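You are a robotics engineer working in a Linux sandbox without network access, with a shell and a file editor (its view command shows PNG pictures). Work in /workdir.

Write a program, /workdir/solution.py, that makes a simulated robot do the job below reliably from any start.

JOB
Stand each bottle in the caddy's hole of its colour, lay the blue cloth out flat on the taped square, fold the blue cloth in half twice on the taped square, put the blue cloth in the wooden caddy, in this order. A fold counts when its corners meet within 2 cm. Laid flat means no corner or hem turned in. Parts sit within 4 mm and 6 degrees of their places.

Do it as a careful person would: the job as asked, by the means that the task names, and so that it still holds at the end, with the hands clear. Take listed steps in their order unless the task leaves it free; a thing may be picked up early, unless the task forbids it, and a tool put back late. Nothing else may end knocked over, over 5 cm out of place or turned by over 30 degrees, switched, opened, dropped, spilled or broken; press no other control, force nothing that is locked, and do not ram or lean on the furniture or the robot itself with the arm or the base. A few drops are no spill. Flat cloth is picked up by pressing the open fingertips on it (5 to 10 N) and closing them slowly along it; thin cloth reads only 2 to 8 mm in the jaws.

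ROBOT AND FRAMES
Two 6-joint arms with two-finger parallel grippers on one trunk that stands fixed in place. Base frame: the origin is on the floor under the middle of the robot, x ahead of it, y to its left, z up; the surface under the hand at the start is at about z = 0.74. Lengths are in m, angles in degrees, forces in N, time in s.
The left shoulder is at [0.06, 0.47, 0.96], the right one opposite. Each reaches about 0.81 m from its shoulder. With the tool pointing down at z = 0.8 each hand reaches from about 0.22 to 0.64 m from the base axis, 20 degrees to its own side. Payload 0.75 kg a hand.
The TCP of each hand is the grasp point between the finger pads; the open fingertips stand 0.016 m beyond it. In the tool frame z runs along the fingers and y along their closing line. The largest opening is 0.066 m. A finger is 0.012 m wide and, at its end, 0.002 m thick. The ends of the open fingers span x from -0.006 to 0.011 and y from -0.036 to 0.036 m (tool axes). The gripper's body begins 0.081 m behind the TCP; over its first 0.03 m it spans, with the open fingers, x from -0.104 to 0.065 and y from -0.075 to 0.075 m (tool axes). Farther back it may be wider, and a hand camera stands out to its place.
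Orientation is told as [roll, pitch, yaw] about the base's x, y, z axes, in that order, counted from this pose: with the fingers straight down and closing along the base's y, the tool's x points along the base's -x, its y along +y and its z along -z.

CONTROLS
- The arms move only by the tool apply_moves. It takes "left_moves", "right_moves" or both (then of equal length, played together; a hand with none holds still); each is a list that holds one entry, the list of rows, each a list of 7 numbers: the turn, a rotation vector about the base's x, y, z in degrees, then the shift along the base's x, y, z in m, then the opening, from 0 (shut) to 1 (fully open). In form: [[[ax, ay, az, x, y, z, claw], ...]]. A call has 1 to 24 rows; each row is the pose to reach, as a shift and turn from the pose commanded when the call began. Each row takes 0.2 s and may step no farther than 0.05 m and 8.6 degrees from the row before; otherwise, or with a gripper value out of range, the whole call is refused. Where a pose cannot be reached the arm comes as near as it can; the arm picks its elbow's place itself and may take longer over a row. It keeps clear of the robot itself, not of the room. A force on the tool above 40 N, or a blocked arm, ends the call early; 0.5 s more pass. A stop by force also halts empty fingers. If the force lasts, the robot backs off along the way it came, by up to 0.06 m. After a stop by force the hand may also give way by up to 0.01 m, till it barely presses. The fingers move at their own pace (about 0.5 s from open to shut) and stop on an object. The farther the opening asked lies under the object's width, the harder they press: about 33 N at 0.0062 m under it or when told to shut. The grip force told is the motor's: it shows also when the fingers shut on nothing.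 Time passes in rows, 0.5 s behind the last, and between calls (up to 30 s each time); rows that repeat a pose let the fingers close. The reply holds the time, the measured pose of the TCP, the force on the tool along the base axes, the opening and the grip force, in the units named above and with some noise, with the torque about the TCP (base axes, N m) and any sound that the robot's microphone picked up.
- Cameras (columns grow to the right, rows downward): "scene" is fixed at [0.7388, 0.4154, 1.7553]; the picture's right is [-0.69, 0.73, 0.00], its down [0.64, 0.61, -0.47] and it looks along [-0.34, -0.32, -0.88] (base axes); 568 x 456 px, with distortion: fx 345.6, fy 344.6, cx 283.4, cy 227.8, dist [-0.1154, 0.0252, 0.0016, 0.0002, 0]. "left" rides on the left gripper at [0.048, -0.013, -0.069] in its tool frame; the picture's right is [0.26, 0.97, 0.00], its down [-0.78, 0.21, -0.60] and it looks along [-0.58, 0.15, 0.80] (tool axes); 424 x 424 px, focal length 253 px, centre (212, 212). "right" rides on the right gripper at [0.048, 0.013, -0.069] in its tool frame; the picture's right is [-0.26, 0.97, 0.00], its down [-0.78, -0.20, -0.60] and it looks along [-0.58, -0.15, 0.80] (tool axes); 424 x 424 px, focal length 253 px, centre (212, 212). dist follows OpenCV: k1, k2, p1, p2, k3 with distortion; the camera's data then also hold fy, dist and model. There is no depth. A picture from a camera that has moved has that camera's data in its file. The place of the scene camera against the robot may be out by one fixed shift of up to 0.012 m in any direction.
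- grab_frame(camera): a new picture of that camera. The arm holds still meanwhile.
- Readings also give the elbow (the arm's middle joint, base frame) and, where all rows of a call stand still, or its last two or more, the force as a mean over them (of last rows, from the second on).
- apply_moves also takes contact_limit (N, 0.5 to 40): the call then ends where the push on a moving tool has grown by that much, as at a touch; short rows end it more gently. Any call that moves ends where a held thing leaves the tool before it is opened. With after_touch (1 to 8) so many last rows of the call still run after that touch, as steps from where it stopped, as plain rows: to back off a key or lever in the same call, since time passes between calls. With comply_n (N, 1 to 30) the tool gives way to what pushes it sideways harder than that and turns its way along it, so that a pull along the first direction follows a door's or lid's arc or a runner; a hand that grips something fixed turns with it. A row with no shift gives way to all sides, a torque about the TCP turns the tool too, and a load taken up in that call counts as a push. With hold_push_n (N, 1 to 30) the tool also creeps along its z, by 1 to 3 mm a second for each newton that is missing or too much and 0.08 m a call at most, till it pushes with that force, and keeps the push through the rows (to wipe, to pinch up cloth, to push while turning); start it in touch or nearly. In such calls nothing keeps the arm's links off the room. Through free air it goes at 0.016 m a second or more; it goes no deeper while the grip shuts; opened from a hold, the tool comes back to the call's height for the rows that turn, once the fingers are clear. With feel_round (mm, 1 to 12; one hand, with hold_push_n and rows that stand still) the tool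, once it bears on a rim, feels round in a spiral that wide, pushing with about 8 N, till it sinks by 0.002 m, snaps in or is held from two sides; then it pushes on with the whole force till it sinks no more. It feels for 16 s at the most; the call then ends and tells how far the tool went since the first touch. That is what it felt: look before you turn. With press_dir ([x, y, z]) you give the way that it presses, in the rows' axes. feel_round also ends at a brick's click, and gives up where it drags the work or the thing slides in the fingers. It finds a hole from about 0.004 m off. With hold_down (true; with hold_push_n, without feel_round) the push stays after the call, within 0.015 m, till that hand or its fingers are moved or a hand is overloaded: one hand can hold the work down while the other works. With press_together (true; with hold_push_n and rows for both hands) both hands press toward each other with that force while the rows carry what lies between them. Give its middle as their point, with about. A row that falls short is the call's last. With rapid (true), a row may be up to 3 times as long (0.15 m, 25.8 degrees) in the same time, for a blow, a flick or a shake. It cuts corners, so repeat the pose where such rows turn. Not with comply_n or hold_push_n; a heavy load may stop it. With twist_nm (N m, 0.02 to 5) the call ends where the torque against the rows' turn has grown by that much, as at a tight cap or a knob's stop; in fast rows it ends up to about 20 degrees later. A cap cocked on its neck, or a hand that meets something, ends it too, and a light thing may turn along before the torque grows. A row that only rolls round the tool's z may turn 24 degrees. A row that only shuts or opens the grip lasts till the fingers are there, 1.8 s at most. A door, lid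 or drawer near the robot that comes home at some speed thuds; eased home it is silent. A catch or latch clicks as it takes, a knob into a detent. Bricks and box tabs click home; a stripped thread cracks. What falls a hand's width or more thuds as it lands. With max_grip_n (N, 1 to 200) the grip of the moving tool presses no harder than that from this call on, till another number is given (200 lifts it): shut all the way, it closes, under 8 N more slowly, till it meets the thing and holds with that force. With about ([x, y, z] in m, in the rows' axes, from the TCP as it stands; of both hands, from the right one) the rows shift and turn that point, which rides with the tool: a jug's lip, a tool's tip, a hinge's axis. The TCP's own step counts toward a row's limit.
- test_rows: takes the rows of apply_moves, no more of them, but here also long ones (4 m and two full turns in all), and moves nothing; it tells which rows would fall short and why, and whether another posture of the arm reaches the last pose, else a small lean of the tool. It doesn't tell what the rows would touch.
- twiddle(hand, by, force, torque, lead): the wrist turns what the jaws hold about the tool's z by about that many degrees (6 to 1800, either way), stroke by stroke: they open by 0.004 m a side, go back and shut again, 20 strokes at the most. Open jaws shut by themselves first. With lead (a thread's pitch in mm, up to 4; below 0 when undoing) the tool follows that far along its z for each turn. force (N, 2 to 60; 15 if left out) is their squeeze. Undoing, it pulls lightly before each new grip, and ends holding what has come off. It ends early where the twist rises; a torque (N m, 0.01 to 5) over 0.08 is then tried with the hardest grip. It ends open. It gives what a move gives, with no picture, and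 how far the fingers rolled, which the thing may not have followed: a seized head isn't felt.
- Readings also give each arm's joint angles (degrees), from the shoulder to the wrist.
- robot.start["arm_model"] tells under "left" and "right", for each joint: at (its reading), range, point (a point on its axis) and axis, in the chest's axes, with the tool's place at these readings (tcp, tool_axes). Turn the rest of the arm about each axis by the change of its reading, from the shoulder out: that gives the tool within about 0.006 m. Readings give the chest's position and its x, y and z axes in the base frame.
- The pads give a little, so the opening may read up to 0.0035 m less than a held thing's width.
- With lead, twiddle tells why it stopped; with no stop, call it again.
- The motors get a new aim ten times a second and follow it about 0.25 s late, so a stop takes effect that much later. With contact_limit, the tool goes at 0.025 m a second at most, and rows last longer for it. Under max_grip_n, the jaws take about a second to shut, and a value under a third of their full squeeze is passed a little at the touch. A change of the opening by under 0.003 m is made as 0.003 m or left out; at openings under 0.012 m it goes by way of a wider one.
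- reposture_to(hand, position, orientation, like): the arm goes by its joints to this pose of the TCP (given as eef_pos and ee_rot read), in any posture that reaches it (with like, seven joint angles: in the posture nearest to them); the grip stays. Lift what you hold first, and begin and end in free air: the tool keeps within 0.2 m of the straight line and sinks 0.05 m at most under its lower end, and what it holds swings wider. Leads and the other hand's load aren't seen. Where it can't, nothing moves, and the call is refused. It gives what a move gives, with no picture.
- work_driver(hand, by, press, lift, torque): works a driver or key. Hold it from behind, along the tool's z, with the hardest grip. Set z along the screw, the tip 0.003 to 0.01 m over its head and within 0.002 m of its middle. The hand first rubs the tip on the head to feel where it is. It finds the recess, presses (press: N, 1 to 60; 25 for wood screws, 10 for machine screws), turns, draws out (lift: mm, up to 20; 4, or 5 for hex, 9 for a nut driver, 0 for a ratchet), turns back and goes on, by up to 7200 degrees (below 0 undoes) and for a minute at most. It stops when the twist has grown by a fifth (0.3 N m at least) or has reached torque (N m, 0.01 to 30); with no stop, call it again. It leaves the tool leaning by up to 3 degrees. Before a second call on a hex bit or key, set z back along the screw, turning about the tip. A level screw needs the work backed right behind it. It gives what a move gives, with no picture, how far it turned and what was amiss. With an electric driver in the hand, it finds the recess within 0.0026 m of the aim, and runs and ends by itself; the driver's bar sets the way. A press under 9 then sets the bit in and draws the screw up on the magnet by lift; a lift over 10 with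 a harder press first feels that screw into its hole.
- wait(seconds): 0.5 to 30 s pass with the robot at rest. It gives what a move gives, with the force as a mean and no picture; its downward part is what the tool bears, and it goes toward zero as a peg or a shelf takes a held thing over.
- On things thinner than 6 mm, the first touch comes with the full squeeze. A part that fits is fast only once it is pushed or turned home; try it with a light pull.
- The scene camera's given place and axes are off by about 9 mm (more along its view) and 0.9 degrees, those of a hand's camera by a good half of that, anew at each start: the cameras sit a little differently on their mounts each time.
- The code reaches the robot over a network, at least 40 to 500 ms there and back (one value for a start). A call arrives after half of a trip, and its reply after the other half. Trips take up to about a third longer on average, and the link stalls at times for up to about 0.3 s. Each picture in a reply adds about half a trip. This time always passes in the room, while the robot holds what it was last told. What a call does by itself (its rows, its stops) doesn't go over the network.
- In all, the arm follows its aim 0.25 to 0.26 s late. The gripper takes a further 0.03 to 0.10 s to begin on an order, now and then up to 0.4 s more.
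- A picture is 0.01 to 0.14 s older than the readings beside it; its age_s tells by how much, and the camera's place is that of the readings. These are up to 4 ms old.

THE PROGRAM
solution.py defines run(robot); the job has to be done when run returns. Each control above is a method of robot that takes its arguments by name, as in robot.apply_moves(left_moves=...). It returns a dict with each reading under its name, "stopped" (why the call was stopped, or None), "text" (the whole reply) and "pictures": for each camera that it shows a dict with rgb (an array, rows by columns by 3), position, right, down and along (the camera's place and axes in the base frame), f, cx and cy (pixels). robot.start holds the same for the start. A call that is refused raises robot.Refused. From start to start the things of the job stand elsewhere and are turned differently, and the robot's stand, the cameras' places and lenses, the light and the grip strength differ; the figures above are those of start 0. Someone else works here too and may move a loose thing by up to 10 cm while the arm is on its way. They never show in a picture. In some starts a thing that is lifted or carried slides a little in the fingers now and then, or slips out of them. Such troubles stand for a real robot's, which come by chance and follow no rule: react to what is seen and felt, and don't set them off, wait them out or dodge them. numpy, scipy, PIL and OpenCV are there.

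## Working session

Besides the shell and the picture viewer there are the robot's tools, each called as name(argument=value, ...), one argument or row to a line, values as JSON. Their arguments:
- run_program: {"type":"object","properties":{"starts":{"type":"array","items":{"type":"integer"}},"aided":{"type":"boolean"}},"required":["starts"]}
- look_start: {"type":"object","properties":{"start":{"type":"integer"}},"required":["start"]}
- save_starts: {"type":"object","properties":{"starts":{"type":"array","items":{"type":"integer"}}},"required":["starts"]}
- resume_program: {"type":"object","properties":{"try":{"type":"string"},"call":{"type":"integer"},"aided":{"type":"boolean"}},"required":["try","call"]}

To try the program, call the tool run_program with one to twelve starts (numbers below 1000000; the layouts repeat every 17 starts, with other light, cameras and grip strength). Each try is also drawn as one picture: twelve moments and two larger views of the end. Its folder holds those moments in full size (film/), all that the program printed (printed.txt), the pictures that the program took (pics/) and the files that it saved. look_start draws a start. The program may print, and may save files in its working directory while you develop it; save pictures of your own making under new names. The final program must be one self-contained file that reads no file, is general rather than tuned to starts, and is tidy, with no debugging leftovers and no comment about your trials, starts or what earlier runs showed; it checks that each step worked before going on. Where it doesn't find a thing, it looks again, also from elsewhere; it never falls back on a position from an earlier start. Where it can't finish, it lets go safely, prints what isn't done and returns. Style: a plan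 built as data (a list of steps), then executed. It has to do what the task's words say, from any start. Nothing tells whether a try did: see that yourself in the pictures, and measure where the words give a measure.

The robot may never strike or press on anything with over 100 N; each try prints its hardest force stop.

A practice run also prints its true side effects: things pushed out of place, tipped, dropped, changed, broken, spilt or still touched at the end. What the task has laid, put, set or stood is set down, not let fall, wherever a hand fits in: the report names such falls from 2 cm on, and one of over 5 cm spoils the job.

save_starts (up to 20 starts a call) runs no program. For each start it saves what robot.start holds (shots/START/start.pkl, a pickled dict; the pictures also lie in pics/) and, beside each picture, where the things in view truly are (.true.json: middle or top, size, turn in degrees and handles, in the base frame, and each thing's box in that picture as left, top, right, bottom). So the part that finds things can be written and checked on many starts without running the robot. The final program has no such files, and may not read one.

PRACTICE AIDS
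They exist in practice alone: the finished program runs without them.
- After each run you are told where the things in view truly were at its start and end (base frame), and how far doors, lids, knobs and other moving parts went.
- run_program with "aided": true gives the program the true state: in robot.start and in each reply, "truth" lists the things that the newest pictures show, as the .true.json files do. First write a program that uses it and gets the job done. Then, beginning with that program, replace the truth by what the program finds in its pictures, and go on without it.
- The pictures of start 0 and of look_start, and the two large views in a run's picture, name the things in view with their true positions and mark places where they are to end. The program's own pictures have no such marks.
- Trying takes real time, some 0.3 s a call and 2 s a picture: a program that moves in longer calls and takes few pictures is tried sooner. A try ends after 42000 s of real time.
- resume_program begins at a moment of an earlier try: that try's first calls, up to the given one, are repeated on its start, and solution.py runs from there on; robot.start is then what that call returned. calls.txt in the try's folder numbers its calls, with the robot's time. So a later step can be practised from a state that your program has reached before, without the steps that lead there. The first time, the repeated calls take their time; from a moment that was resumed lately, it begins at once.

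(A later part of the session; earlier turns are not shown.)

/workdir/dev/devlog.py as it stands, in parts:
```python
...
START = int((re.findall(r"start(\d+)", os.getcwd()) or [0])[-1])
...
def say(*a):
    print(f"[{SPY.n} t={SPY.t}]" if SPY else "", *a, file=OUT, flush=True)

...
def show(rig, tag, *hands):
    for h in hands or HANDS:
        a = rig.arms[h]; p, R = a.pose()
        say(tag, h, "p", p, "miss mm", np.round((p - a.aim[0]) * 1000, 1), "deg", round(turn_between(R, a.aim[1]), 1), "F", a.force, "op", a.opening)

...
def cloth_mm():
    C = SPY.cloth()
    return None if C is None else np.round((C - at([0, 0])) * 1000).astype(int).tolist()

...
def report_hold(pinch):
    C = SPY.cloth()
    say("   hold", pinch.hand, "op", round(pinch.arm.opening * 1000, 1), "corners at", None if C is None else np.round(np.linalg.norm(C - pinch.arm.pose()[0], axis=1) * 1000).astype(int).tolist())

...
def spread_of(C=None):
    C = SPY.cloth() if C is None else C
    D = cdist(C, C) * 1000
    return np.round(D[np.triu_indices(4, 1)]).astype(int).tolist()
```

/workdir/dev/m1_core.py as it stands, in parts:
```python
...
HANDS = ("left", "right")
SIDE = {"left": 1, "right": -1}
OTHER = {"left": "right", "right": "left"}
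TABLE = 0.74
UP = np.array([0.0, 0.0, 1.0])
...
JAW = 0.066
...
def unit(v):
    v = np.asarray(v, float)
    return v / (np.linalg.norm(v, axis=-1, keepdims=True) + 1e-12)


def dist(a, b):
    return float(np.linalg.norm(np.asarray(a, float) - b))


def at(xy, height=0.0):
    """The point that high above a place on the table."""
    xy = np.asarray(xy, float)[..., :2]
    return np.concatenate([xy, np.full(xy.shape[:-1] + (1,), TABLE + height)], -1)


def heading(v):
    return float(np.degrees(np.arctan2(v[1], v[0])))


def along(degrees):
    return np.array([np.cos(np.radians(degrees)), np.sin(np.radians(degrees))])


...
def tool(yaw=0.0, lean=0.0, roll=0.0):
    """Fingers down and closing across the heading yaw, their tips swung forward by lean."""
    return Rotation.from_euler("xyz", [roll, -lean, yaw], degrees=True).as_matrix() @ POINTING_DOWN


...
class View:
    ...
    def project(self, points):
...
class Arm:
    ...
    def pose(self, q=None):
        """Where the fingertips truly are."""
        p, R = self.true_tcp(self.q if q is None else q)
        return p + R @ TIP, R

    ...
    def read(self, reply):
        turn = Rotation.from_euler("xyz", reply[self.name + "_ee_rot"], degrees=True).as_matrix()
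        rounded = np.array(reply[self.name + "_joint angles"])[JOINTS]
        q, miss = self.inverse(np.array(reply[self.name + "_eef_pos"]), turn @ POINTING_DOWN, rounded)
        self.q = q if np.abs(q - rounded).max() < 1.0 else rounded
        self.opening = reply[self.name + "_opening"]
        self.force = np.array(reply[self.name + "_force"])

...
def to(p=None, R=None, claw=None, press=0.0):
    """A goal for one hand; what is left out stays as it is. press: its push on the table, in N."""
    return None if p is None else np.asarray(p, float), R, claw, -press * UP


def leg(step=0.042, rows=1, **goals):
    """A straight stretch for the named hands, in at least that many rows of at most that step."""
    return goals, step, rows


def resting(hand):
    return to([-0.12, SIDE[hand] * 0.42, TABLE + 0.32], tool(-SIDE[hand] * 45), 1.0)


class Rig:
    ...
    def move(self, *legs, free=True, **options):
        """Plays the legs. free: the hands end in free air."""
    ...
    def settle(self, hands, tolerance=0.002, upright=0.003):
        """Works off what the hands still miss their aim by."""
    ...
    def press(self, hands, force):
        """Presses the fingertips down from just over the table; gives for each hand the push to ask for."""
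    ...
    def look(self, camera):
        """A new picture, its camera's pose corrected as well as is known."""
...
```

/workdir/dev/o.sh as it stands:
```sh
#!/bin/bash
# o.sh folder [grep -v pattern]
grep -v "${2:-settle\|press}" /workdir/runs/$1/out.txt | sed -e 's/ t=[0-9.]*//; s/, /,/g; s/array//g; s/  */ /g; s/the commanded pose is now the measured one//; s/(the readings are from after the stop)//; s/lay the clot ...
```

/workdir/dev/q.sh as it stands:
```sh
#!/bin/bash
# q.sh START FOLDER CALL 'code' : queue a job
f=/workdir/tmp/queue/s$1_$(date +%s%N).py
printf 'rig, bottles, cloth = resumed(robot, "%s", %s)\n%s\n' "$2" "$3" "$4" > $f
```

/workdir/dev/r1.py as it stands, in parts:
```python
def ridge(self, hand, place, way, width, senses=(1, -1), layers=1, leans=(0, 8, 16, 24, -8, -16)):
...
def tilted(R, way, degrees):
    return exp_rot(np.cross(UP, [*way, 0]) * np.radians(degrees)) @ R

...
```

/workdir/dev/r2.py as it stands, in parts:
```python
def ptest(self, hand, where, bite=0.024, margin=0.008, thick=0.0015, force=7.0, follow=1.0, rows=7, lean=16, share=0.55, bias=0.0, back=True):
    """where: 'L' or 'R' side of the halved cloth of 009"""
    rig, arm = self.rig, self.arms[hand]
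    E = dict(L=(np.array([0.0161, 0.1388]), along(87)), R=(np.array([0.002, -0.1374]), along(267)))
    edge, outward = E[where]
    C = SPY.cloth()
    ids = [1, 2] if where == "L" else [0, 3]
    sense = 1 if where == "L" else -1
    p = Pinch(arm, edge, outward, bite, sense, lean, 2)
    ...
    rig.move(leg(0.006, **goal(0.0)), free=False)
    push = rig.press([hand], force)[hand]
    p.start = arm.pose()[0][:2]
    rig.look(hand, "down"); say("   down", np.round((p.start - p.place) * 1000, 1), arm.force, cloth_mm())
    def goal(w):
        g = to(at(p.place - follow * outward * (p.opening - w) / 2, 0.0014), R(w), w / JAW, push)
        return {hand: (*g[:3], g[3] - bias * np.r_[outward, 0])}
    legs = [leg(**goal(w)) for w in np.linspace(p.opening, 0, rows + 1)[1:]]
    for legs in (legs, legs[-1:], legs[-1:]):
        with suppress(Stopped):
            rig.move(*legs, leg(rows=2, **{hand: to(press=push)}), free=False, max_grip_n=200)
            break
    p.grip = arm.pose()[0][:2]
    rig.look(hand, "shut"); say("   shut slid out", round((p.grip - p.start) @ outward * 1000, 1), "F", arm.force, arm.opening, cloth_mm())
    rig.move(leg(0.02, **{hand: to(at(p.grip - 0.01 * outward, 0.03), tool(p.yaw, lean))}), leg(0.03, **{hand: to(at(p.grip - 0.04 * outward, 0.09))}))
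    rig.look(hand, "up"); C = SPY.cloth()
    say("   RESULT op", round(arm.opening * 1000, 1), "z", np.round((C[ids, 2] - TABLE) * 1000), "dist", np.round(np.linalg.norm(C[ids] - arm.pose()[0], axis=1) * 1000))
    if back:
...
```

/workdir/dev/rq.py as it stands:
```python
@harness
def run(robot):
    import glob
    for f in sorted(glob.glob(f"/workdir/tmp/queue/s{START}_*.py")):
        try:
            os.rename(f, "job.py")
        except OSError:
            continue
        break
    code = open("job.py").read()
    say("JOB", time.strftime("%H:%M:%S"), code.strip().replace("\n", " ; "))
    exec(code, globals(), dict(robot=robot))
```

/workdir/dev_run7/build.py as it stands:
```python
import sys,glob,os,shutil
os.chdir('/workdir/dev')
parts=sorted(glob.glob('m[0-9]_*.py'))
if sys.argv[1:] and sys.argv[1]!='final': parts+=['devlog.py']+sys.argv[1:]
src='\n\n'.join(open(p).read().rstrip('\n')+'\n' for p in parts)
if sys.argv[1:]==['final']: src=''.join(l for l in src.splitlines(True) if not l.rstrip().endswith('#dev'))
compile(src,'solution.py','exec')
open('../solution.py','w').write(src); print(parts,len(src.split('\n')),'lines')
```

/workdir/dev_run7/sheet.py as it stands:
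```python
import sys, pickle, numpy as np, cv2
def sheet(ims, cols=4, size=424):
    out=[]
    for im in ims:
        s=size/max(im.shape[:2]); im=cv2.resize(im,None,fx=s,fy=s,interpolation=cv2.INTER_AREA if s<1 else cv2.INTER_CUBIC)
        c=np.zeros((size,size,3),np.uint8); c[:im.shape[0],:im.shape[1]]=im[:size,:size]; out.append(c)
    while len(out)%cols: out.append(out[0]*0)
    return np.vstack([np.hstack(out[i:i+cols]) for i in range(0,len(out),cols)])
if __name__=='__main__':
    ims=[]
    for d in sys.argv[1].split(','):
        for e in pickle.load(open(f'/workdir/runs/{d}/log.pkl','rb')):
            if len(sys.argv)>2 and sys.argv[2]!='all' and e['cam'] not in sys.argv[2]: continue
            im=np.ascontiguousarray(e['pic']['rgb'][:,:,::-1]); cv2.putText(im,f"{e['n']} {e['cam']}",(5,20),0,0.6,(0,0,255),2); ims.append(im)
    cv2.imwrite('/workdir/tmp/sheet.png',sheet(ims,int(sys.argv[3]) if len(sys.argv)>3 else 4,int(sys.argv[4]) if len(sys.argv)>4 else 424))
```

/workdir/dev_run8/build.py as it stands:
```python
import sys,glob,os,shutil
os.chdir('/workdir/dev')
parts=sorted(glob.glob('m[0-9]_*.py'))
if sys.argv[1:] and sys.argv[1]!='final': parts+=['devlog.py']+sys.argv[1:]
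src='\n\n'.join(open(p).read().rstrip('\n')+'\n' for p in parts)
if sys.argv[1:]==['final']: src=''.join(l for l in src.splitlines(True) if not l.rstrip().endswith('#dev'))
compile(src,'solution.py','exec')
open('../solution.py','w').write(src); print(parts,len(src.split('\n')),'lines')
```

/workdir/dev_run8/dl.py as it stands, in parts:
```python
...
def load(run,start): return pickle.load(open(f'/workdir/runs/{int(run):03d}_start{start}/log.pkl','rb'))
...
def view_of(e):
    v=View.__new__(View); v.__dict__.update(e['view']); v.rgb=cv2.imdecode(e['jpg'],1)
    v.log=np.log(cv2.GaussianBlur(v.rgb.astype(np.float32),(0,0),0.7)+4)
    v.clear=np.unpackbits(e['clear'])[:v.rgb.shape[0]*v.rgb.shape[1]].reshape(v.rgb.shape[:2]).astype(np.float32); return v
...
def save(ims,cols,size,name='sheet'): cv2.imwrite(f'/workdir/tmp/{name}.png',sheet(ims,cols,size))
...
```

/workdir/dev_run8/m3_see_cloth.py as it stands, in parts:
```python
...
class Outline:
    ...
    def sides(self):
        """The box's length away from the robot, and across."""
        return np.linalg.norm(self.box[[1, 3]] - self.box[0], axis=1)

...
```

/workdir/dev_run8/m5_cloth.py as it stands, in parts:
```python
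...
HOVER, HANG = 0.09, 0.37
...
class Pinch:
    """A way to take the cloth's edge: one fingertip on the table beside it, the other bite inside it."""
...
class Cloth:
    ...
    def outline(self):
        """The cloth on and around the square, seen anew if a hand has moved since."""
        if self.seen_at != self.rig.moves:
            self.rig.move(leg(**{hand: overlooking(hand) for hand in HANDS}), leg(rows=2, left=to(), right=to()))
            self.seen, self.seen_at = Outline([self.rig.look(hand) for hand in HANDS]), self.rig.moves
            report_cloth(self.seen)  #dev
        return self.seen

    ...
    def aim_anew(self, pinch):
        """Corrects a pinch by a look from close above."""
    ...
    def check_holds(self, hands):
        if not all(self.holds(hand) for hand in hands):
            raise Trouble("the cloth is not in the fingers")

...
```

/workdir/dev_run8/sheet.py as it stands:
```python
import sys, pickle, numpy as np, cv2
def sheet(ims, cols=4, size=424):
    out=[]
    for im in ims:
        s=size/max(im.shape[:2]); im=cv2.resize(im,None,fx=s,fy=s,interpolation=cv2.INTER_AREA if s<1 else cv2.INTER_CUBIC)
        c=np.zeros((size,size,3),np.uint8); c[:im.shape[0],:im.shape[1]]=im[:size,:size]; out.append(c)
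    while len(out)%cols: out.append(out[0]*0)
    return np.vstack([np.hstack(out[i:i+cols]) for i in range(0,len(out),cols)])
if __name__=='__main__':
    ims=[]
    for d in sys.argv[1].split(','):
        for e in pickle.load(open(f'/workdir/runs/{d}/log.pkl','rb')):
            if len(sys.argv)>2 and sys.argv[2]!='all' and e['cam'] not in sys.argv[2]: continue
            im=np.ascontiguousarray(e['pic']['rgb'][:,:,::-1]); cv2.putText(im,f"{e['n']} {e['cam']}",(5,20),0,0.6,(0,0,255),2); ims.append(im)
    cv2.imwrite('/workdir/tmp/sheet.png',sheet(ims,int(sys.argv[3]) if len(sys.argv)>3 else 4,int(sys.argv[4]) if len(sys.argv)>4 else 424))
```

View /workdir/tmp/sheet.png

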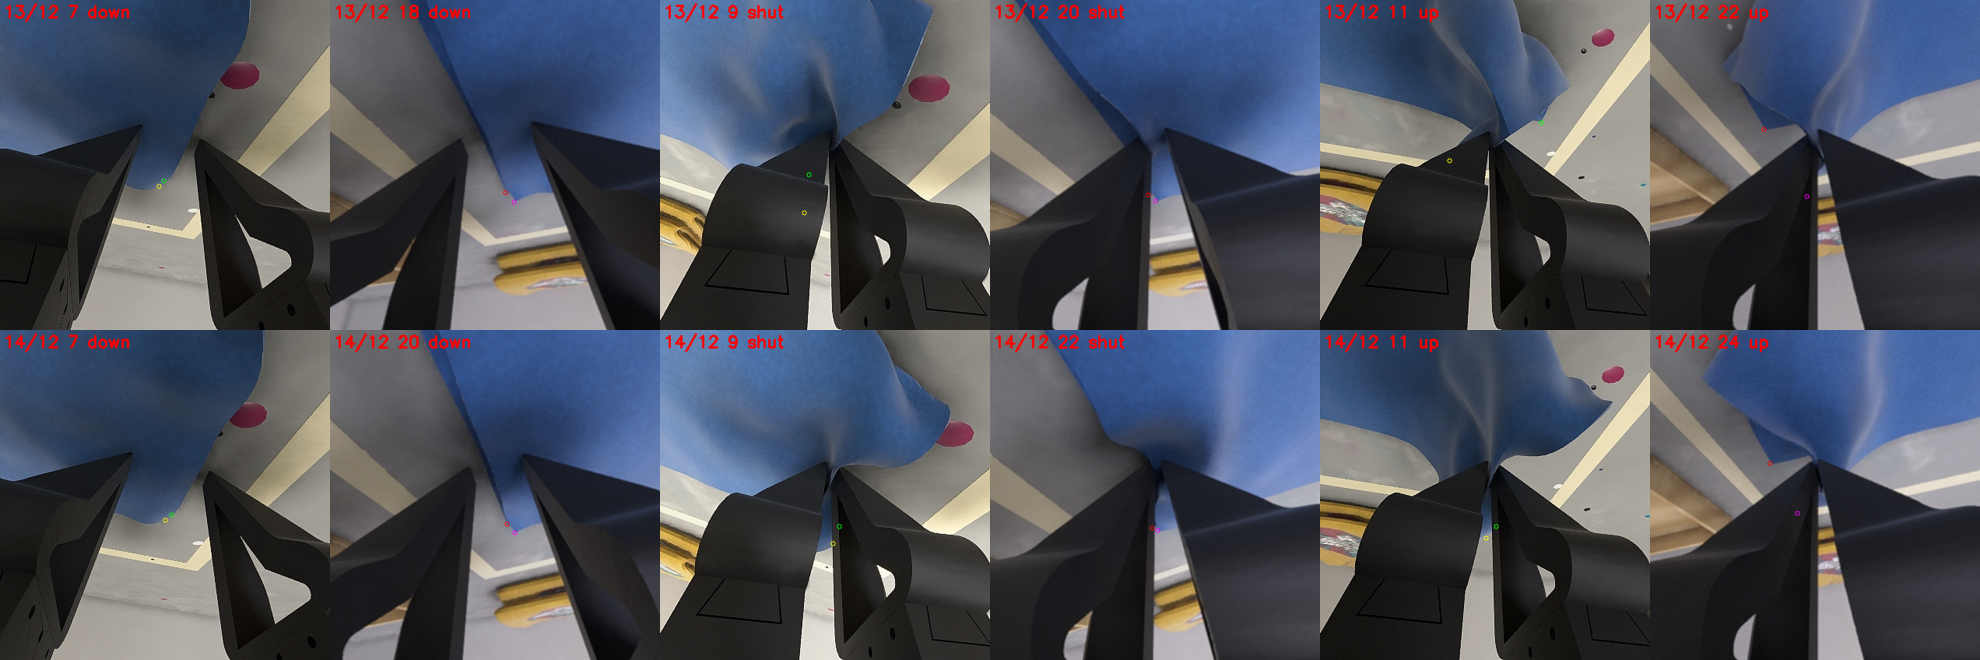

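```bash
cd /workdir/dev; python3 - <<'EOF'
s=open('r2.py').read()
s=s.replace("bias=0.0, back=True):","bias=0.0, back=True, film=False):")
s=s.replace("    for legs in (legs, legs[-1:], legs[-1:]):\n","""    if film:
        for one in legs[:-1]:
            with suppress(Stopped):
                rig.move(one, free=False, max_grip_n=200)
            rig.look(hand, "film"); say("   film", arm.opening, round((arm.pose()[0][:2] - p.start) @ outward * 1000, 1), round((arm.pose()[0][2] - TABLE) * 1000, 1), arm.force)
        legs = legs[-1:]
    for legs in (legs, legs[-1:], legs[-1:]):
""")
open('r2.py','w').write(s)
EOF
./q.sh 12 008_start12 176 'ptest(cloth,"left","L",bite=0.028,thick=0.0016,force=8,film=True,rows=6); ptest(cloth,"right","R",bite=0.038,thick=0.002,force=8,back=False,film=True,rows=6)'
python3 build.py r1.py r2.py rq.py
```

```text
['m1_core.py', 'm2_see_bottles.py', 'm3_see_cloth.py', 'm4_bottles.py', 'm5_cloth.py', 'm6_plan.py', 'devlog.py', 'r1.py', 'r2.py', 'rq.py'] 2137 lines
```

resume_program(
  try="009_start12",
  call=216,
  aided=true,
)

```text
start 12: the program ran to its end; ended at 327 s after 42 calls; force stops 0; side effects: kit towel is still touched; picture: runs/015_start12/film.png
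truly, at the start (base frame, m): white squeeze bottle middle [0.323, -0.564, 0.794], turned -179.0 degrees; violet squeeze bottle middle [0.273, -0.246, 0.794], turned -94.0 degrees; teal squeeze bottle middle [0.274, -0.399, 0.794], turned -169.0 degrees; black squeeze bottle middle [0.286, -0.313, 0.794], turned 179.0 degrees; blue cloth middle [0.593, 0.301, 0.752], its own corners [[0.635, 0.321, 0.741], [0.625, 0.212, 0.741], [0.561, 0.204, 0.746], [0.503, 0.41, 0.741]], 47% lying open; taped square top [0.432, 0.0, 0.74], turned -90.0 degrees; wooden caddy top [0.475, -0.35, 0.745], turned -90.0 degrees; wooden caddy middle [0.447, -0.35, 0.756], turned -90.0 degrees; yellow t-shirt middle [0.367, 0.338, 0.762], its own corners (two of the hem, then the upper outer ends) [[0.344, 0.389, 0.743], [0.373, 0.334, 0.742], [0.305, 0.306, 0.741], [0.482, 0.382, 0.741]], the middle of its top edge [0.402, 0.293, 0.742], 22% lying open; folded yellow t-shirt middle [0.755, -0.113, 0.771], turned -89.0 degrees; folded yellow t-shirt middle [0.753, -0.11, 0.75], turned -91.0 degrees
truly, at the end (base frame, m): white squeeze bottle middle [0.363, -0.266, 0.799], turned -106.0 degrees; violet squeeze bottle middle [0.363, -0.323, 0.799], turned -64.0 degrees; teal squeeze bottle middle [0.364, -0.379, 0.799], turned -140.0 degrees; black squeeze bottle middle [0.364, -0.434, 0.799], turned -178.0 degrees; blue cloth middle [0.434, 0.014, 0.766], its own corners [[0.478, -0.093, 0.821], [0.495, 0.135, 0.741], [0.495, 0.134, 0.742], [0.482, -0.087, 0.837]], 43% lying open; taped square top [0.432, 0.0, 0.74], turned -90.0 degrees; wooden caddy top [0.475, -0.35, 0.745], turned -90.0 degrees; wooden caddy middle [0.447, -0.35, 0.756], turned -90.0 degrees; folded yellow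 t-shirt middle [0.753, -0.11, 0.75], turned -91.0 degrees; folded yellow t-shirt middle [0.755, -0.113, 0.771], turned -89.0 degrees; canvas post middle [0.342, 0.506, 0.766], turned 180.0 degrees; yellow t-shirt middle [0.367, 0.338, 0.762], its own corners (two of the hem, then the upper outer ends) [[0.344, 0.389, 0.743], [0.373, 0.334, 0.742], [0.305, 0.306, 0.741], [0.482, 0.382, 0.741]], the middle of its top edge [0.402, 0.293, 0.742], 22% lying open; canvas post middle [0.392, 0.506, 0.766], turned 180.0 degrees; steel ball middle [0.342, 0.554, 0.76], turned 180.0 degrees; canvas post middle [0.442, 0.506, 0.766], turned 180.0 degrees; steel ball middle [0.392, 0.554, 0.76], turned 180.0 degrees
```

```bash
cd /workdir; for r in 015; do dev/o.sh ${r}_start12 | cut -c1-200; done; cd dev; cat > t41.py <<'EOF'
from dl import *
# t41.py run:start:tags ... cols size -> crops about the fingertips
ims=[]
for a in sys.argv[1:-2]:
    r,s,ns=a.split(':'); L=load(r,s)
    for e in L:
        if e['tag'] in ns.split(',') or str(e['n']) in ns.split(','):
            v=view_of(e); c=v.project(e['hands'][e['cam']][0]); im=np.ascontiguousarray(v.rgb[...,::-1])
            im=cv2.resize(cv2.getRectSubPix(im,(200,200),(float(c[0]),float(c[1]))),(500,500),interpolation=cv2.INTER_CUBIC)
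            im=(255*(im/255.)**0.6).astype(np.uint8)
            cv2.putText(im,f"{r}/{s} {e['n']} {e['tag']}",(4,22),0,0.7,(0,0,255),2); ims.append(im)
save(ims,int(sys.argv[-2]),int(sys.argv[-1]))
EOF
python3 t41.py 15:12:down,film,shut,up 4 480
```

```text
[0] JOB 05:10:36 rig,bottles,cloth = resumed(robot,"008_start12",176) ; ptest(cloth,"left","L",bite=0.028,thick=0.0016,force=8,film=True,rows=6); ptest(cloth,"right","R",bite=0.038,thick=0.002,force=8
[1] PTEST L {'bite': 0.028,'margin': 0.008,'thick': 0.0016,'force': 8,'follow': 1.0,'rows': 6,'lean': 16,'bias': 0.0}
[3] edge shift left [np.float64(-2.0816681711721685e-17)]
[7] down [ 0.5 -0.9] [-4.2 5.1 10.9] [[57,-140,1],[59,134,1],[68,132,1],[56,-136,9]]
[9] film 0.0301 -1.5 0.4 [-3.4 6.5 11.6]
[11] film 0.0239 -4.2 0.5 [-5.9 7.8 13. ]
[13] film 0.018 -7.4 0.5 [ 3.4 -4.6 9.1]
[14] STOPPED stopped in row 1 (left hand): the held thing left the tool; 
[15] film 0.0115 -9.2 1.1 [ 1.3 -0.8 1.8]
[17] film 0.0059 -12.1 1.2 [ 5.4 -4.9 6.3]
[19] shut slid out -13.6 F [-5.5 7.4 11.8] 0.0019 [[55,-137,1],[55,123,1],[60,119,14],[54,-132,9]]
[21] RESULT op 1.9 z [ 1. 76.] dist [111. 57.]
[22] PTEST R {'bite': 0.038,'margin': 0.008,'thick': 0.002,'force': 8,'follow': 1.0,'rows': 6,'lean': 16,'bias': 0.0}
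[24] edge shift right [np.float64(-0.004000000000000024)]
[28] down [-0.6 -0.2] [-1.4 -2.9 11.8] [[55,-137,1],[62,138,1],[63,137,2],[54,-132,9]]
[30] film 0.0397 2.6 1.8 [-11.8 -16.5 18.9]
[31] STOPPED stopped in row 1 (right hand): the held thing left the tool; 
[32] film 0.0288 -2.0 1.7 [0.8 2.3 4.4]
[34] film 0.0239 -5.9 1.9 [ -7.5 -12.3 18.3]
[35] STOPPED stopped in row 1 (right hand): the held thing left the tool; 
[36] film 0.0139 -11.0 1.8 [-0.1 0.4 4.2]
[38] film 0.0115 -16.2 2.6 [2.4 2.2 6.1]
[40] shut slid out -16.8 F [-13.1 -16.7 20.3] 0.0077 [[43,-135,1],[62,132,1],[63,131,2],[45,-132,15]]
[42] RESULT op 7.1 z [80. 97.] dist [49. 52.]
[42] real seconds 220
```

View /workdir/tmp/sheet.png

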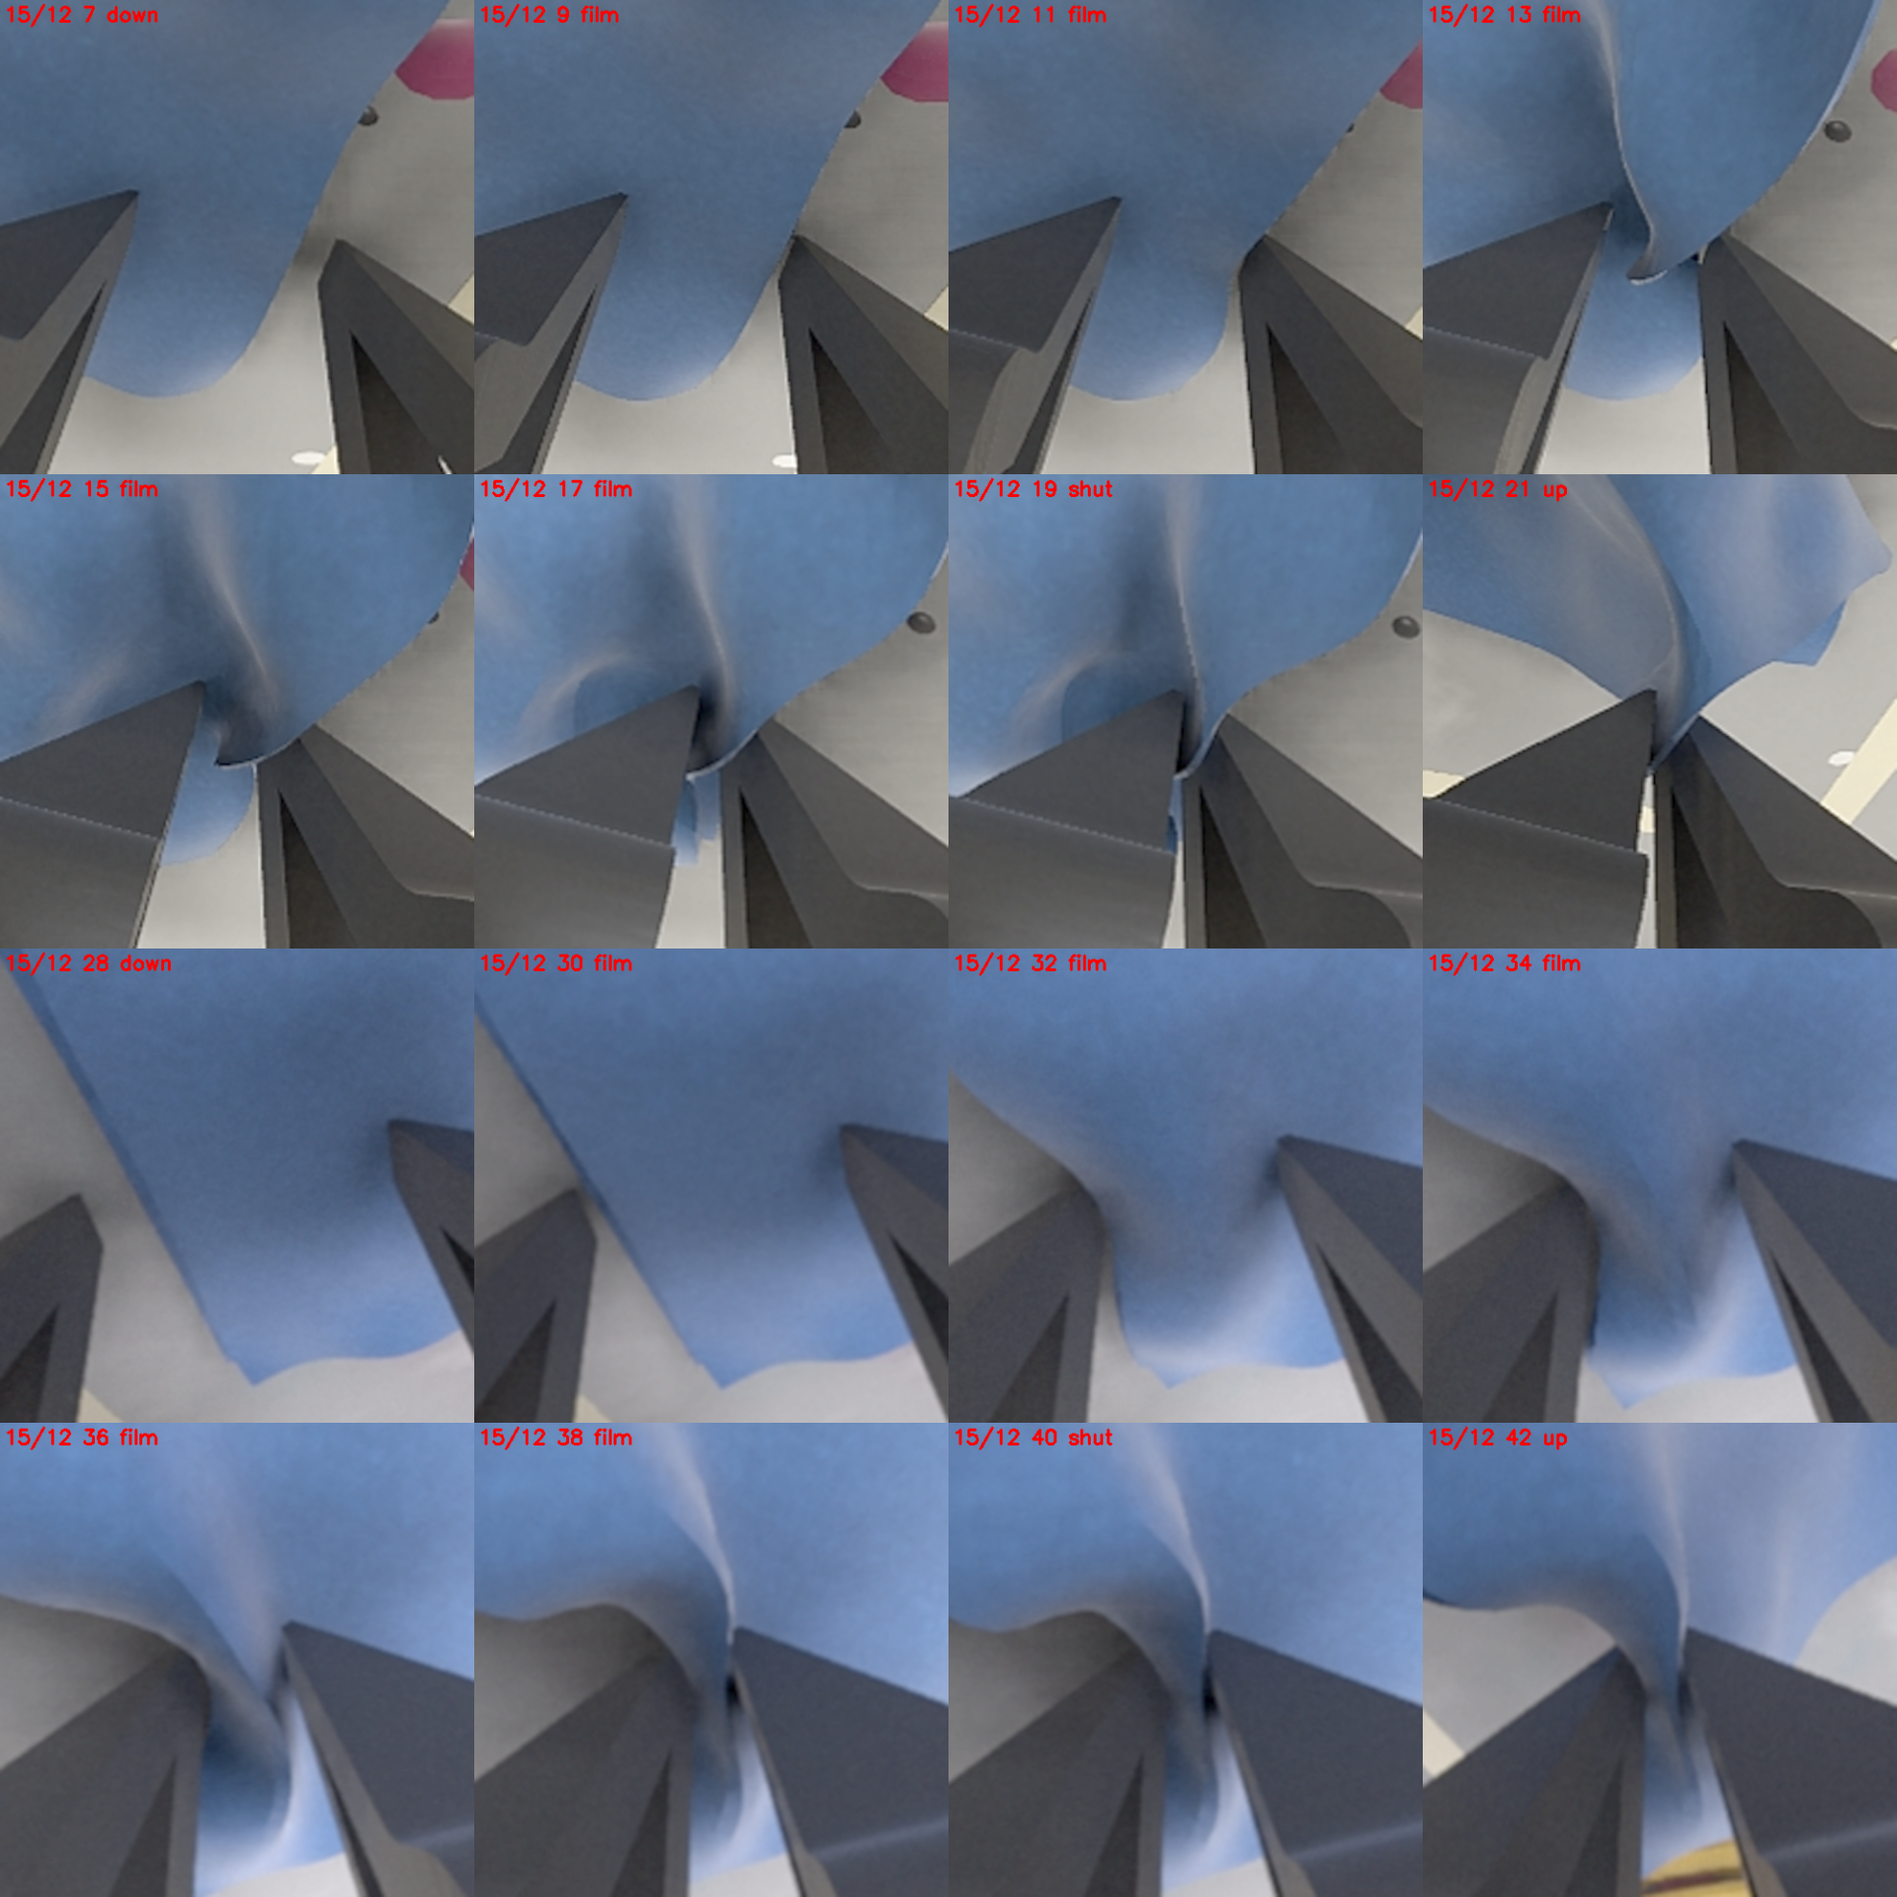

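```bash
cd /workdir
cd dev; cat > r3.py <<'EOF'
def ridge_take(self, pinches, force=7.0):
    rig, hands = self.rig, [p.hand for p in pinches]
    goal = lambda h: {p.hand: to(at(p.place, 0.0014 + h), p.R, p.opening / JAW) for p in pinches}
    rig.move(leg(0.03, **goal(0.02)), leg(0.01, **goal(0.007)))
    rig.settle(hands, 0.0015)
    rig.move(leg(**goal(0.0)), free=False)
    push = rig.press(hands, force)
    for p in pinches:
        p.start = p.arm.pose()[0][:2]; rig.look(p.hand, "down")
    for rows in (6, 2, 1):
        with suppress(Stopped):
            rig.move(leg(rows=rows, **{h: to(claw=0.0, press=push[h]) for h in hands}), leg(rows=2, **{h: to(press=push[h]) for h in hands}), free=False, max_grip_n=200)
            break
    for p in pinches:
        p.grip = p.arm.pose()[0][:2]
        say("   shut", p.hand, "off", np.round((p.start - p.place) * 1000, 1), "slid", np.round((p.grip - p.start) * 1000, 1), "F", p.arm.force, p.arm.opening)
    rig.move(leg(0.012, rows=2, **{p.hand: to(at(p.grip, 0.028)) for p in pinches}))
    for p in pinches:
        rig.look(p.hand, "up"); report_hold(p)

def fold1n(self, width=0.038, inset=0.02, theta=30, centre=(-0.03, 0.03), sign=1, tilt=20, run=0.19, gap=0.014):
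    rig = self.rig
    o = self.outline(); nr, fr, fl, nl = o.box
    ahead, across = unit(fr + fl - nr - nl), unit(nl + fl - nr - fr)
    pl = ridge(self, "left", (nl + fl) / 2 - inset * across, ahead, width, [1], leans=(16,))[0]
    pr = ridge(self, "right", (nr + fr) / 2 + inset * across, ahead, width, [-1], leans=(16,))[0]
    say("FOLD 1", pl.yaw, pr.yaw, pl.place, pr.place)
    rig.move(leg(**{p.hand: to(at(p.place, HOVER), p.R, 1.0) for p in (pl, pr)}), leg(left=to(), right=to()))
    [rig.look(h, "hover") for h in HANDS]
    ridge_take(self, [pl, pr])
    L = (o.sides[0] - width) / 2
    middle, span = (pl.grip + pr.grip) / 2, dist(pl.grip, pr.grip) + 0.004
    way = sign * along(-theta)
    def station(place, height, share=0.0, yaw=-theta):
        return {h: to(at(place + SIDE[h] * span / 2 * along(yaw + 90), height), tilted(tool(yaw - 90 * SIDE[h], 16), way, tilt * share)) for h in HANDS}
    end = np.array(centre) + way * (o.sides[0] / 4 - width / 2 + 0.004)
    start = end - run * way
    skew = heading(ahead)
    rig.move(leg(0.025, **station(middle, 0.6 * L, 0, skew)), leg(0.025, **station(middle, L + 0.03, 0, skew)), leg(0.025, **station(start, L + 0.025)), leg(rows=3, **station(start, L + 0.014)))
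    rig.look("scene", "hang"); rig.look("left", "hangr"); say("   hang", cloth_mm(), spread_of()); show(rig, "hang")
    self.check_holds(HANDS)
    rig.move(leg(0.02, **station(end - (run - 0.09) * way, L - 0.016)), leg(0.015, **station(end - 0.05 * way, 0.68 * L, 0.3)), leg(0.018, **station(end - 0.018 * way, 0.3 * L, 0.8)), leg(0.012, **station(end, 0.008, 1)), free=False)
    rig.look("left", "set"); say("   set", cloth_mm(), spread_of()); show(rig, "set")
    P = {h: self.arms[h].aim[0] + 0.002 * UP for h in HANDS}
    out = {h: -self.arms[h].pose()[1][:, 2] for h in HANDS}
    rig.move(leg(rows=2, **{h: to(P[h], claw=gap / JAW) for h in HANDS}), leg(left=to(), right=to()), leg(0.012, **{h: to(P[h] + 0.035 * out[h]) for h in HANDS}), leg(0.03, **{h: to(P[h] + 0.04 * out[h] + 0.07 * UP, claw=1.0) for h in HANDS}), free=False)
    [rig.look(h, "off") for h in HANDS]; say("   off", cloth_mm(), spread_of())

def loop_take(self, hand, edge, outward, sense, lean, bite=0.038, margin=0.008, thick=0.0021, force=7.0, rows=8, floor=0.0014):
    rig, arm = self.rig, self.arms[hand]
    p = Pinch(arm, edge, outward, bite, sense, lean, 2)
    p.opening = bite + margin
    R = lambda w: tilted(tool(p.yaw, lean), outward, np.degrees(np.arctan2(thick, max(w, 0.016))))
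    p.R = R(p.opening)
    rig.move(leg(**{hand: to(at(p.place, HOVER), p.R, 1.0), OTHER[hand]: resting(OTHER[hand])}), leg(**{hand: to()}))
    self.aim_anew(p)
    goal = lambda h: {hand: to(at(p.place, floor + h), p.R, p.opening / JAW)}
    rig.move(leg(0.03, **goal(0.025)), leg(0.01, **goal(0.012)))
    rig.settle([hand], 0.002)
    rig.move(leg(0.006, **goal(0.0)), free=False)
    push = rig.press([hand], force)[hand]
    p.start = arm.pose()[0][:2]
    rig.look(hand, "down"); say("   down", np.round((p.start - p.place) * 1000, 1), arm.force, cloth_mm())
    legs = [leg(**{hand: to(at(p.place - outward * (p.opening - w) / 2, floor), R(w), w / JAW, push)}) for w in np.linspace(p.opening, 0, rows + 1)[1:]]
    for legs in (legs, legs[-1:], legs[-1:]):
        with suppress(Stopped):
            rig.move(*legs, leg(rows=2, **{hand: to(press=push)}), free=False, max_grip_n=200)
            break
    p.grip = arm.pose()[0][:2]
    rig.look(hand, "shut"); say("   shut slid out", round((p.grip - p.start) @ outward * 1000, 1), "F", arm.force, arm.opening, cloth_mm())
    rig.move(leg(0.012, rows=2, **{hand: to(at(p.grip - 0.005 * outward, 0.03), tool(p.yaw, lean))}))
    rig.look(hand, "up"); report_hold(p)
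    return p

def long_box(o):
    """near-right hem corner, near-right spine end, far-left spine end, far-left hem corner (spine toward far right)"""
    box = o.box
    k = int(np.argmin([b @ unit([1, 0.6]) + 0.3 * abs(b[1]) for b in box]))
    a = unit(max((box[1] - box[0], box[3] - box[0]), key=np.linalg.norm)); a = a * np.sign(a[1])
    b = along(heading(a) - 90); c = box.mean(0)
    return c, a, b, np.sort(o.sides)

def fold2n(self, share=0.5, lean=16, tilt=0, short=0.004, wipe=0.045, wipe_h=0.007, wipe_press=0.0, watch=True, **more):
    rig, hand = self.rig, "left"
    o = self.outline(); c, a, b, (w, l) = long_box(o)
    edge, target = (c + s * a * l / 2 + (0.5 - share) * w * b for s in (1, -1))
    say("FOLD 2", edge, target, heading(a), w, l)
    p = loop_take(self, hand, edge, a, 1, lean, **more)
    end = target + a * (p.bite - short)
    rise = dist(p.grip, end) / 2
    st = lambda s, h, t=0: leg(0.022, **{hand: to(at(p.grip + s * (end - p.grip), h), tilted(tool(p.yaw, lean), -a, t))})
    rig.move(st(0.2, 0.6 * rise), st(0.5, 0.92 * rise), st(0.75, 0.7 * rise, tilt / 2), st(0.93, 0.042, tilt), st(0.97, 0.028, tilt))
    if watch:
        rig.move(leg(right=to(at([0.03, -0.2], 0.2), tool(135))), leg(right=to()))
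        rig.look("right", "watch")
    rig.look(hand, "near"); say("   near", cloth_mm())
    rig.settle([hand], 0.003, 0.003)
    rig.move(leg(0.008, **{hand: to(at(end, 0.009))}), free=False)
    rig.look(hand, "set"); show(rig, "set", hand); say("   set", cloth_mm(), spread_of())
    if watch: rig.look("right", "watch")
    opening = 0.03
    P = end - a * opening / 2
    up = np.sin(np.radians(tilt)) * opening / 2
    R = tool(p.yaw, lean)
    rig.move(leg(rows=3, **{hand: to(at(P, 0.010 + up), claw=opening / JAW)}), leg(rows=2, **{hand: to(at(P, wipe_h + 0.002), tilted(R, a, 6), press=wipe_press)}), free=False)
    if watch: rig.look("right", "watch"); say("   open", cloth_mm(), spread_of())
    rig.move(leg(0.008, **{hand: to(at(P - wipe * a, wipe_h + 0.002), press=wipe_press)}), free=False)
    show(rig, "wiped", hand)
    if watch: rig.look("right", "watch"); say("   wiped", cloth_mm(), spread_of())
    rig.move(leg(0.025, **{hand: to(at(P - wipe * a, HOVER), claw=1.0)}))
    rig.look(hand, "off"); say("   off", cloth_mm(), spread_of())
    if watch: rig.look("right", "watch")
EOF
./q.sh 12 008_start12 176 'fold1n(cloth); cloth.outline(); say(spread_of()); fold2n(cloth); cloth.outline(); say(spread_of())'
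python3 build.py r1.py r2.py r3.py rq.py
```

```text
['m1_core.py', 'm2_see_bottles.py', 'm3_see_cloth.py', 'm4_bottles.py', 'm5_cloth.py', 'm6_plan.py', 'devlog.py', 'r1.py', 'r2.py', 'r3.py', 'rq.py'] 2251 lines
```

resume_program(
  try="008_start12",
  call=176,
  aided=true,
)

```text
start 12: the program ran to its end; ended at 310 s after 57 calls; force stops 0; side effects: none; picture: runs/016_start12/film.png
truly, at the start (base frame, m): white squeeze bottle middle [0.323, -0.564, 0.794], turned -179.0 degrees; violet squeeze bottle middle [0.273, -0.246, 0.794], turned -94.0 degrees; teal squeeze bottle middle [0.274, -0.399, 0.794], turned -169.0 degrees; black squeeze bottle middle [0.286, -0.313, 0.794], turned 179.0 degrees; blue cloth middle [0.593, 0.301, 0.752], its own corners [[0.635, 0.321, 0.741], [0.625, 0.212, 0.741], [0.561, 0.204, 0.746], [0.503, 0.41, 0.741]], 47% lying open; taped square top [0.432, 0.0, 0.74], turned -90.0 degrees; wooden caddy top [0.475, -0.35, 0.745], turned -90.0 degrees; wooden caddy middle [0.447, -0.35, 0.756], turned -90.0 degrees; yellow t-shirt middle [0.367, 0.338, 0.762], its own corners (two of the hem, then the upper outer ends) [[0.344, 0.389, 0.743], [0.373, 0.334, 0.742], [0.305, 0.306, 0.741], [0.482, 0.382, 0.741]], the middle of its top edge [0.402, 0.293, 0.742], 22% lying open; folded yellow t-shirt middle [0.755, -0.113, 0.771], turned -89.0 degrees; folded yellow t-shirt middle [0.753, -0.11, 0.75], turned -91.0 degrees
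truly, at the end (base frame, m): white squeeze bottle middle [0.363, -0.266, 0.799], turned -106.0 degrees; violet squeeze bottle middle [0.363, -0.323, 0.799], turned -64.0 degrees; teal squeeze bottle middle [0.364, -0.379, 0.799], turned -140.0 degrees; black squeeze bottle middle [0.364, -0.434, 0.799], turned -178.0 degrees; blue cloth middle [0.353, -0.054, 0.748], its own corners [[0.266, -0.07, 0.746], [0.294, -0.117, 0.769], [0.299, -0.096, 0.763], [0.27, -0.066, 0.741]], 26% lying open; taped square top [0.432, 0.0, 0.74], turned -90.0 degrees; wooden caddy top [0.475, -0.35, 0.745], turned -90.0 degrees; yellow t-shirt middle [0.367, 0.338, 0.762], its own corners (two of the hem, then the upper outer ends) [[0.344, 0.389, 0.743], [0.373, 0.334, 0.742], [0.305, 0.306, 0.741], [0.482, 0.382, 0.741]], the middle of its top edge [0.402, 0.293, 0.742], 22% lying open; wooden caddy middle [0.447, -0.35, 0.756], turned -90.0 degrees
```

```bash
cd /workdir; dev/o.sh 016_start12 | cut -c1-200; python3 dev/dl.py 16 12 hang:zoom,surveyl:plan,shut,watch,near,off 5 400
```

```text
[0] JOB 05:19:00 rig,bottles,cloth = resumed(robot,"008_start12",176) ; fold1n(cloth); cloth.outline(); say(spread_of()); fold2n(cloth); cloth.outline(); say(spread_of())
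[4] SURVEY open 1.0 [[-150,-126,1],[-117,149,4],[133,114,1],[104,-147,8]] area 0.97 [[256,274],-6,[3,7,11,6]]
[4] FOLD 1 -96.17497349767157 83.82502650232843 [0.0052 0.1148] [-0.02 -0.1183]
[16] shut left off [ 0.5 -1.2] slid [ 1.5 -0.8] F [-0.9 0.8 8.5] 0.0022
[16] shut right off [2.2 0.3] slid [-1. 1.7] F [ 1.4 -0.2 9.2] 0.0022
[18] hold left op 1.9 corners at [274,102,120,272]
[19] hold right op 2.2 corners at [112,274,274,107]
[22] hang [[-213,-16,17],[-105,226,29],[-92,225,25],[-207,-17,15]] [265,270,6,14,264,268]
[22] hang left p [-0.0917 0.1977 0.8699] miss mm [ 1.8 -4.3 7. ] deg 1.1 F [ 1.2 -1.7 3.5] op 0.0019
[22] hang right p [-0.2084 -0.0013 0.8681] miss mm [ 2.3 -0.3 5.1] deg 0.7 F [1.8 2.6 3.2] op 0.0022
[24] set [[-153,-57,5],[-3,176,8],[1,176,5],[-149,-54,1]] [277,279,6,5,273,275]
[24] set left p [0.0706 0.1042 0.7485] miss mm [-0.4 -2.8 0.5] deg 13.4 F [-7.6 3.5 2.3] op 0.0019
[24] set right p [-0.0457 -0.0961 0.7486] miss mm [ 0.5 -0.1 0.6] deg 0.3 F [-6.4 -2.9 2.8] op 0.0022
[27] off [[-150,-55,5],[-3,179,8],[1,178,5],[-146,-52,1]] [276,278,6,5,272,273]
[30] SURVEY open 0.5 [[-150,-55,5],[-3,179,8],[1,178,5],[-146,-52,1]] area 0.47 [[128,276],-28,[3,4,6,20]]
[30] [276,278,6,5,272,273]
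[30] FOLD 2 [0.0384 0.1573] [-0.0931 -0.0852] 61.53355097808662 0.12756067548646757 0.27587490631487804
[32] edge shift left [np.float64(-2.0816681711721685e-17)]
[36] down [ 1.6 -0.6] [-3.4 2.1 10.4] [[-150,-55,5],[-4,179,9],[1,178,5],[-146,-52,1]]
[38] shut slid out -20.2 F [-5.4 7.1 10.2] 0.0031 [[-147,-47,5],[15,136,44],[-5,144,18],[-143,-44,1]]
[40] hold left op 2.8 corners at [242,45,37,238]
[44] near [[-149,-51,6],[-82,-46,75],[-98,-36,49],[-145,-48,1]]
[46] set left p [-0.0759 -0.0565 0.7507] miss mm [ 1. -1.2 1.7] deg 0.3 F [-4. 12.1 1.9] op 0.0028
[46] set [[-153,-46,6],[-86,-53,56],[-102,-41,30],[-149,-42,1]] [84,57,8,33,84,55]
[49] open [[-153,-46,6],[-104,-73,46],[-94,-44,32],[-149,-42,1]] [69,65,8,34,71,63]
[50] wiped left p [-0.1045 -0.1083 0.748 ] miss mm [ 1. -0.2 -1. ] deg 0.6 F [-6.4 15.4 0.8] op 0.0301
[51] wiped [[-166,-70,6],[-135,-115,33],[-130,-101,23],[-162,-66,1]] [61,50,8,18,64,52]
[53] off [[-166,-70,6],[-138,-117,29],[-133,-96,23],[-162,-66,1]] [59,45,8,22,63,47]
[57] SURVEY open 0.26 [[-166,-70,6],[-138,-117,29],[-133,-96,23],[-162,-66,1]] area 0.22 [[129,140],-33,[18,20,5,6]]
[57] [59,45,8,22,63,47]
[57] real seconds 584
```

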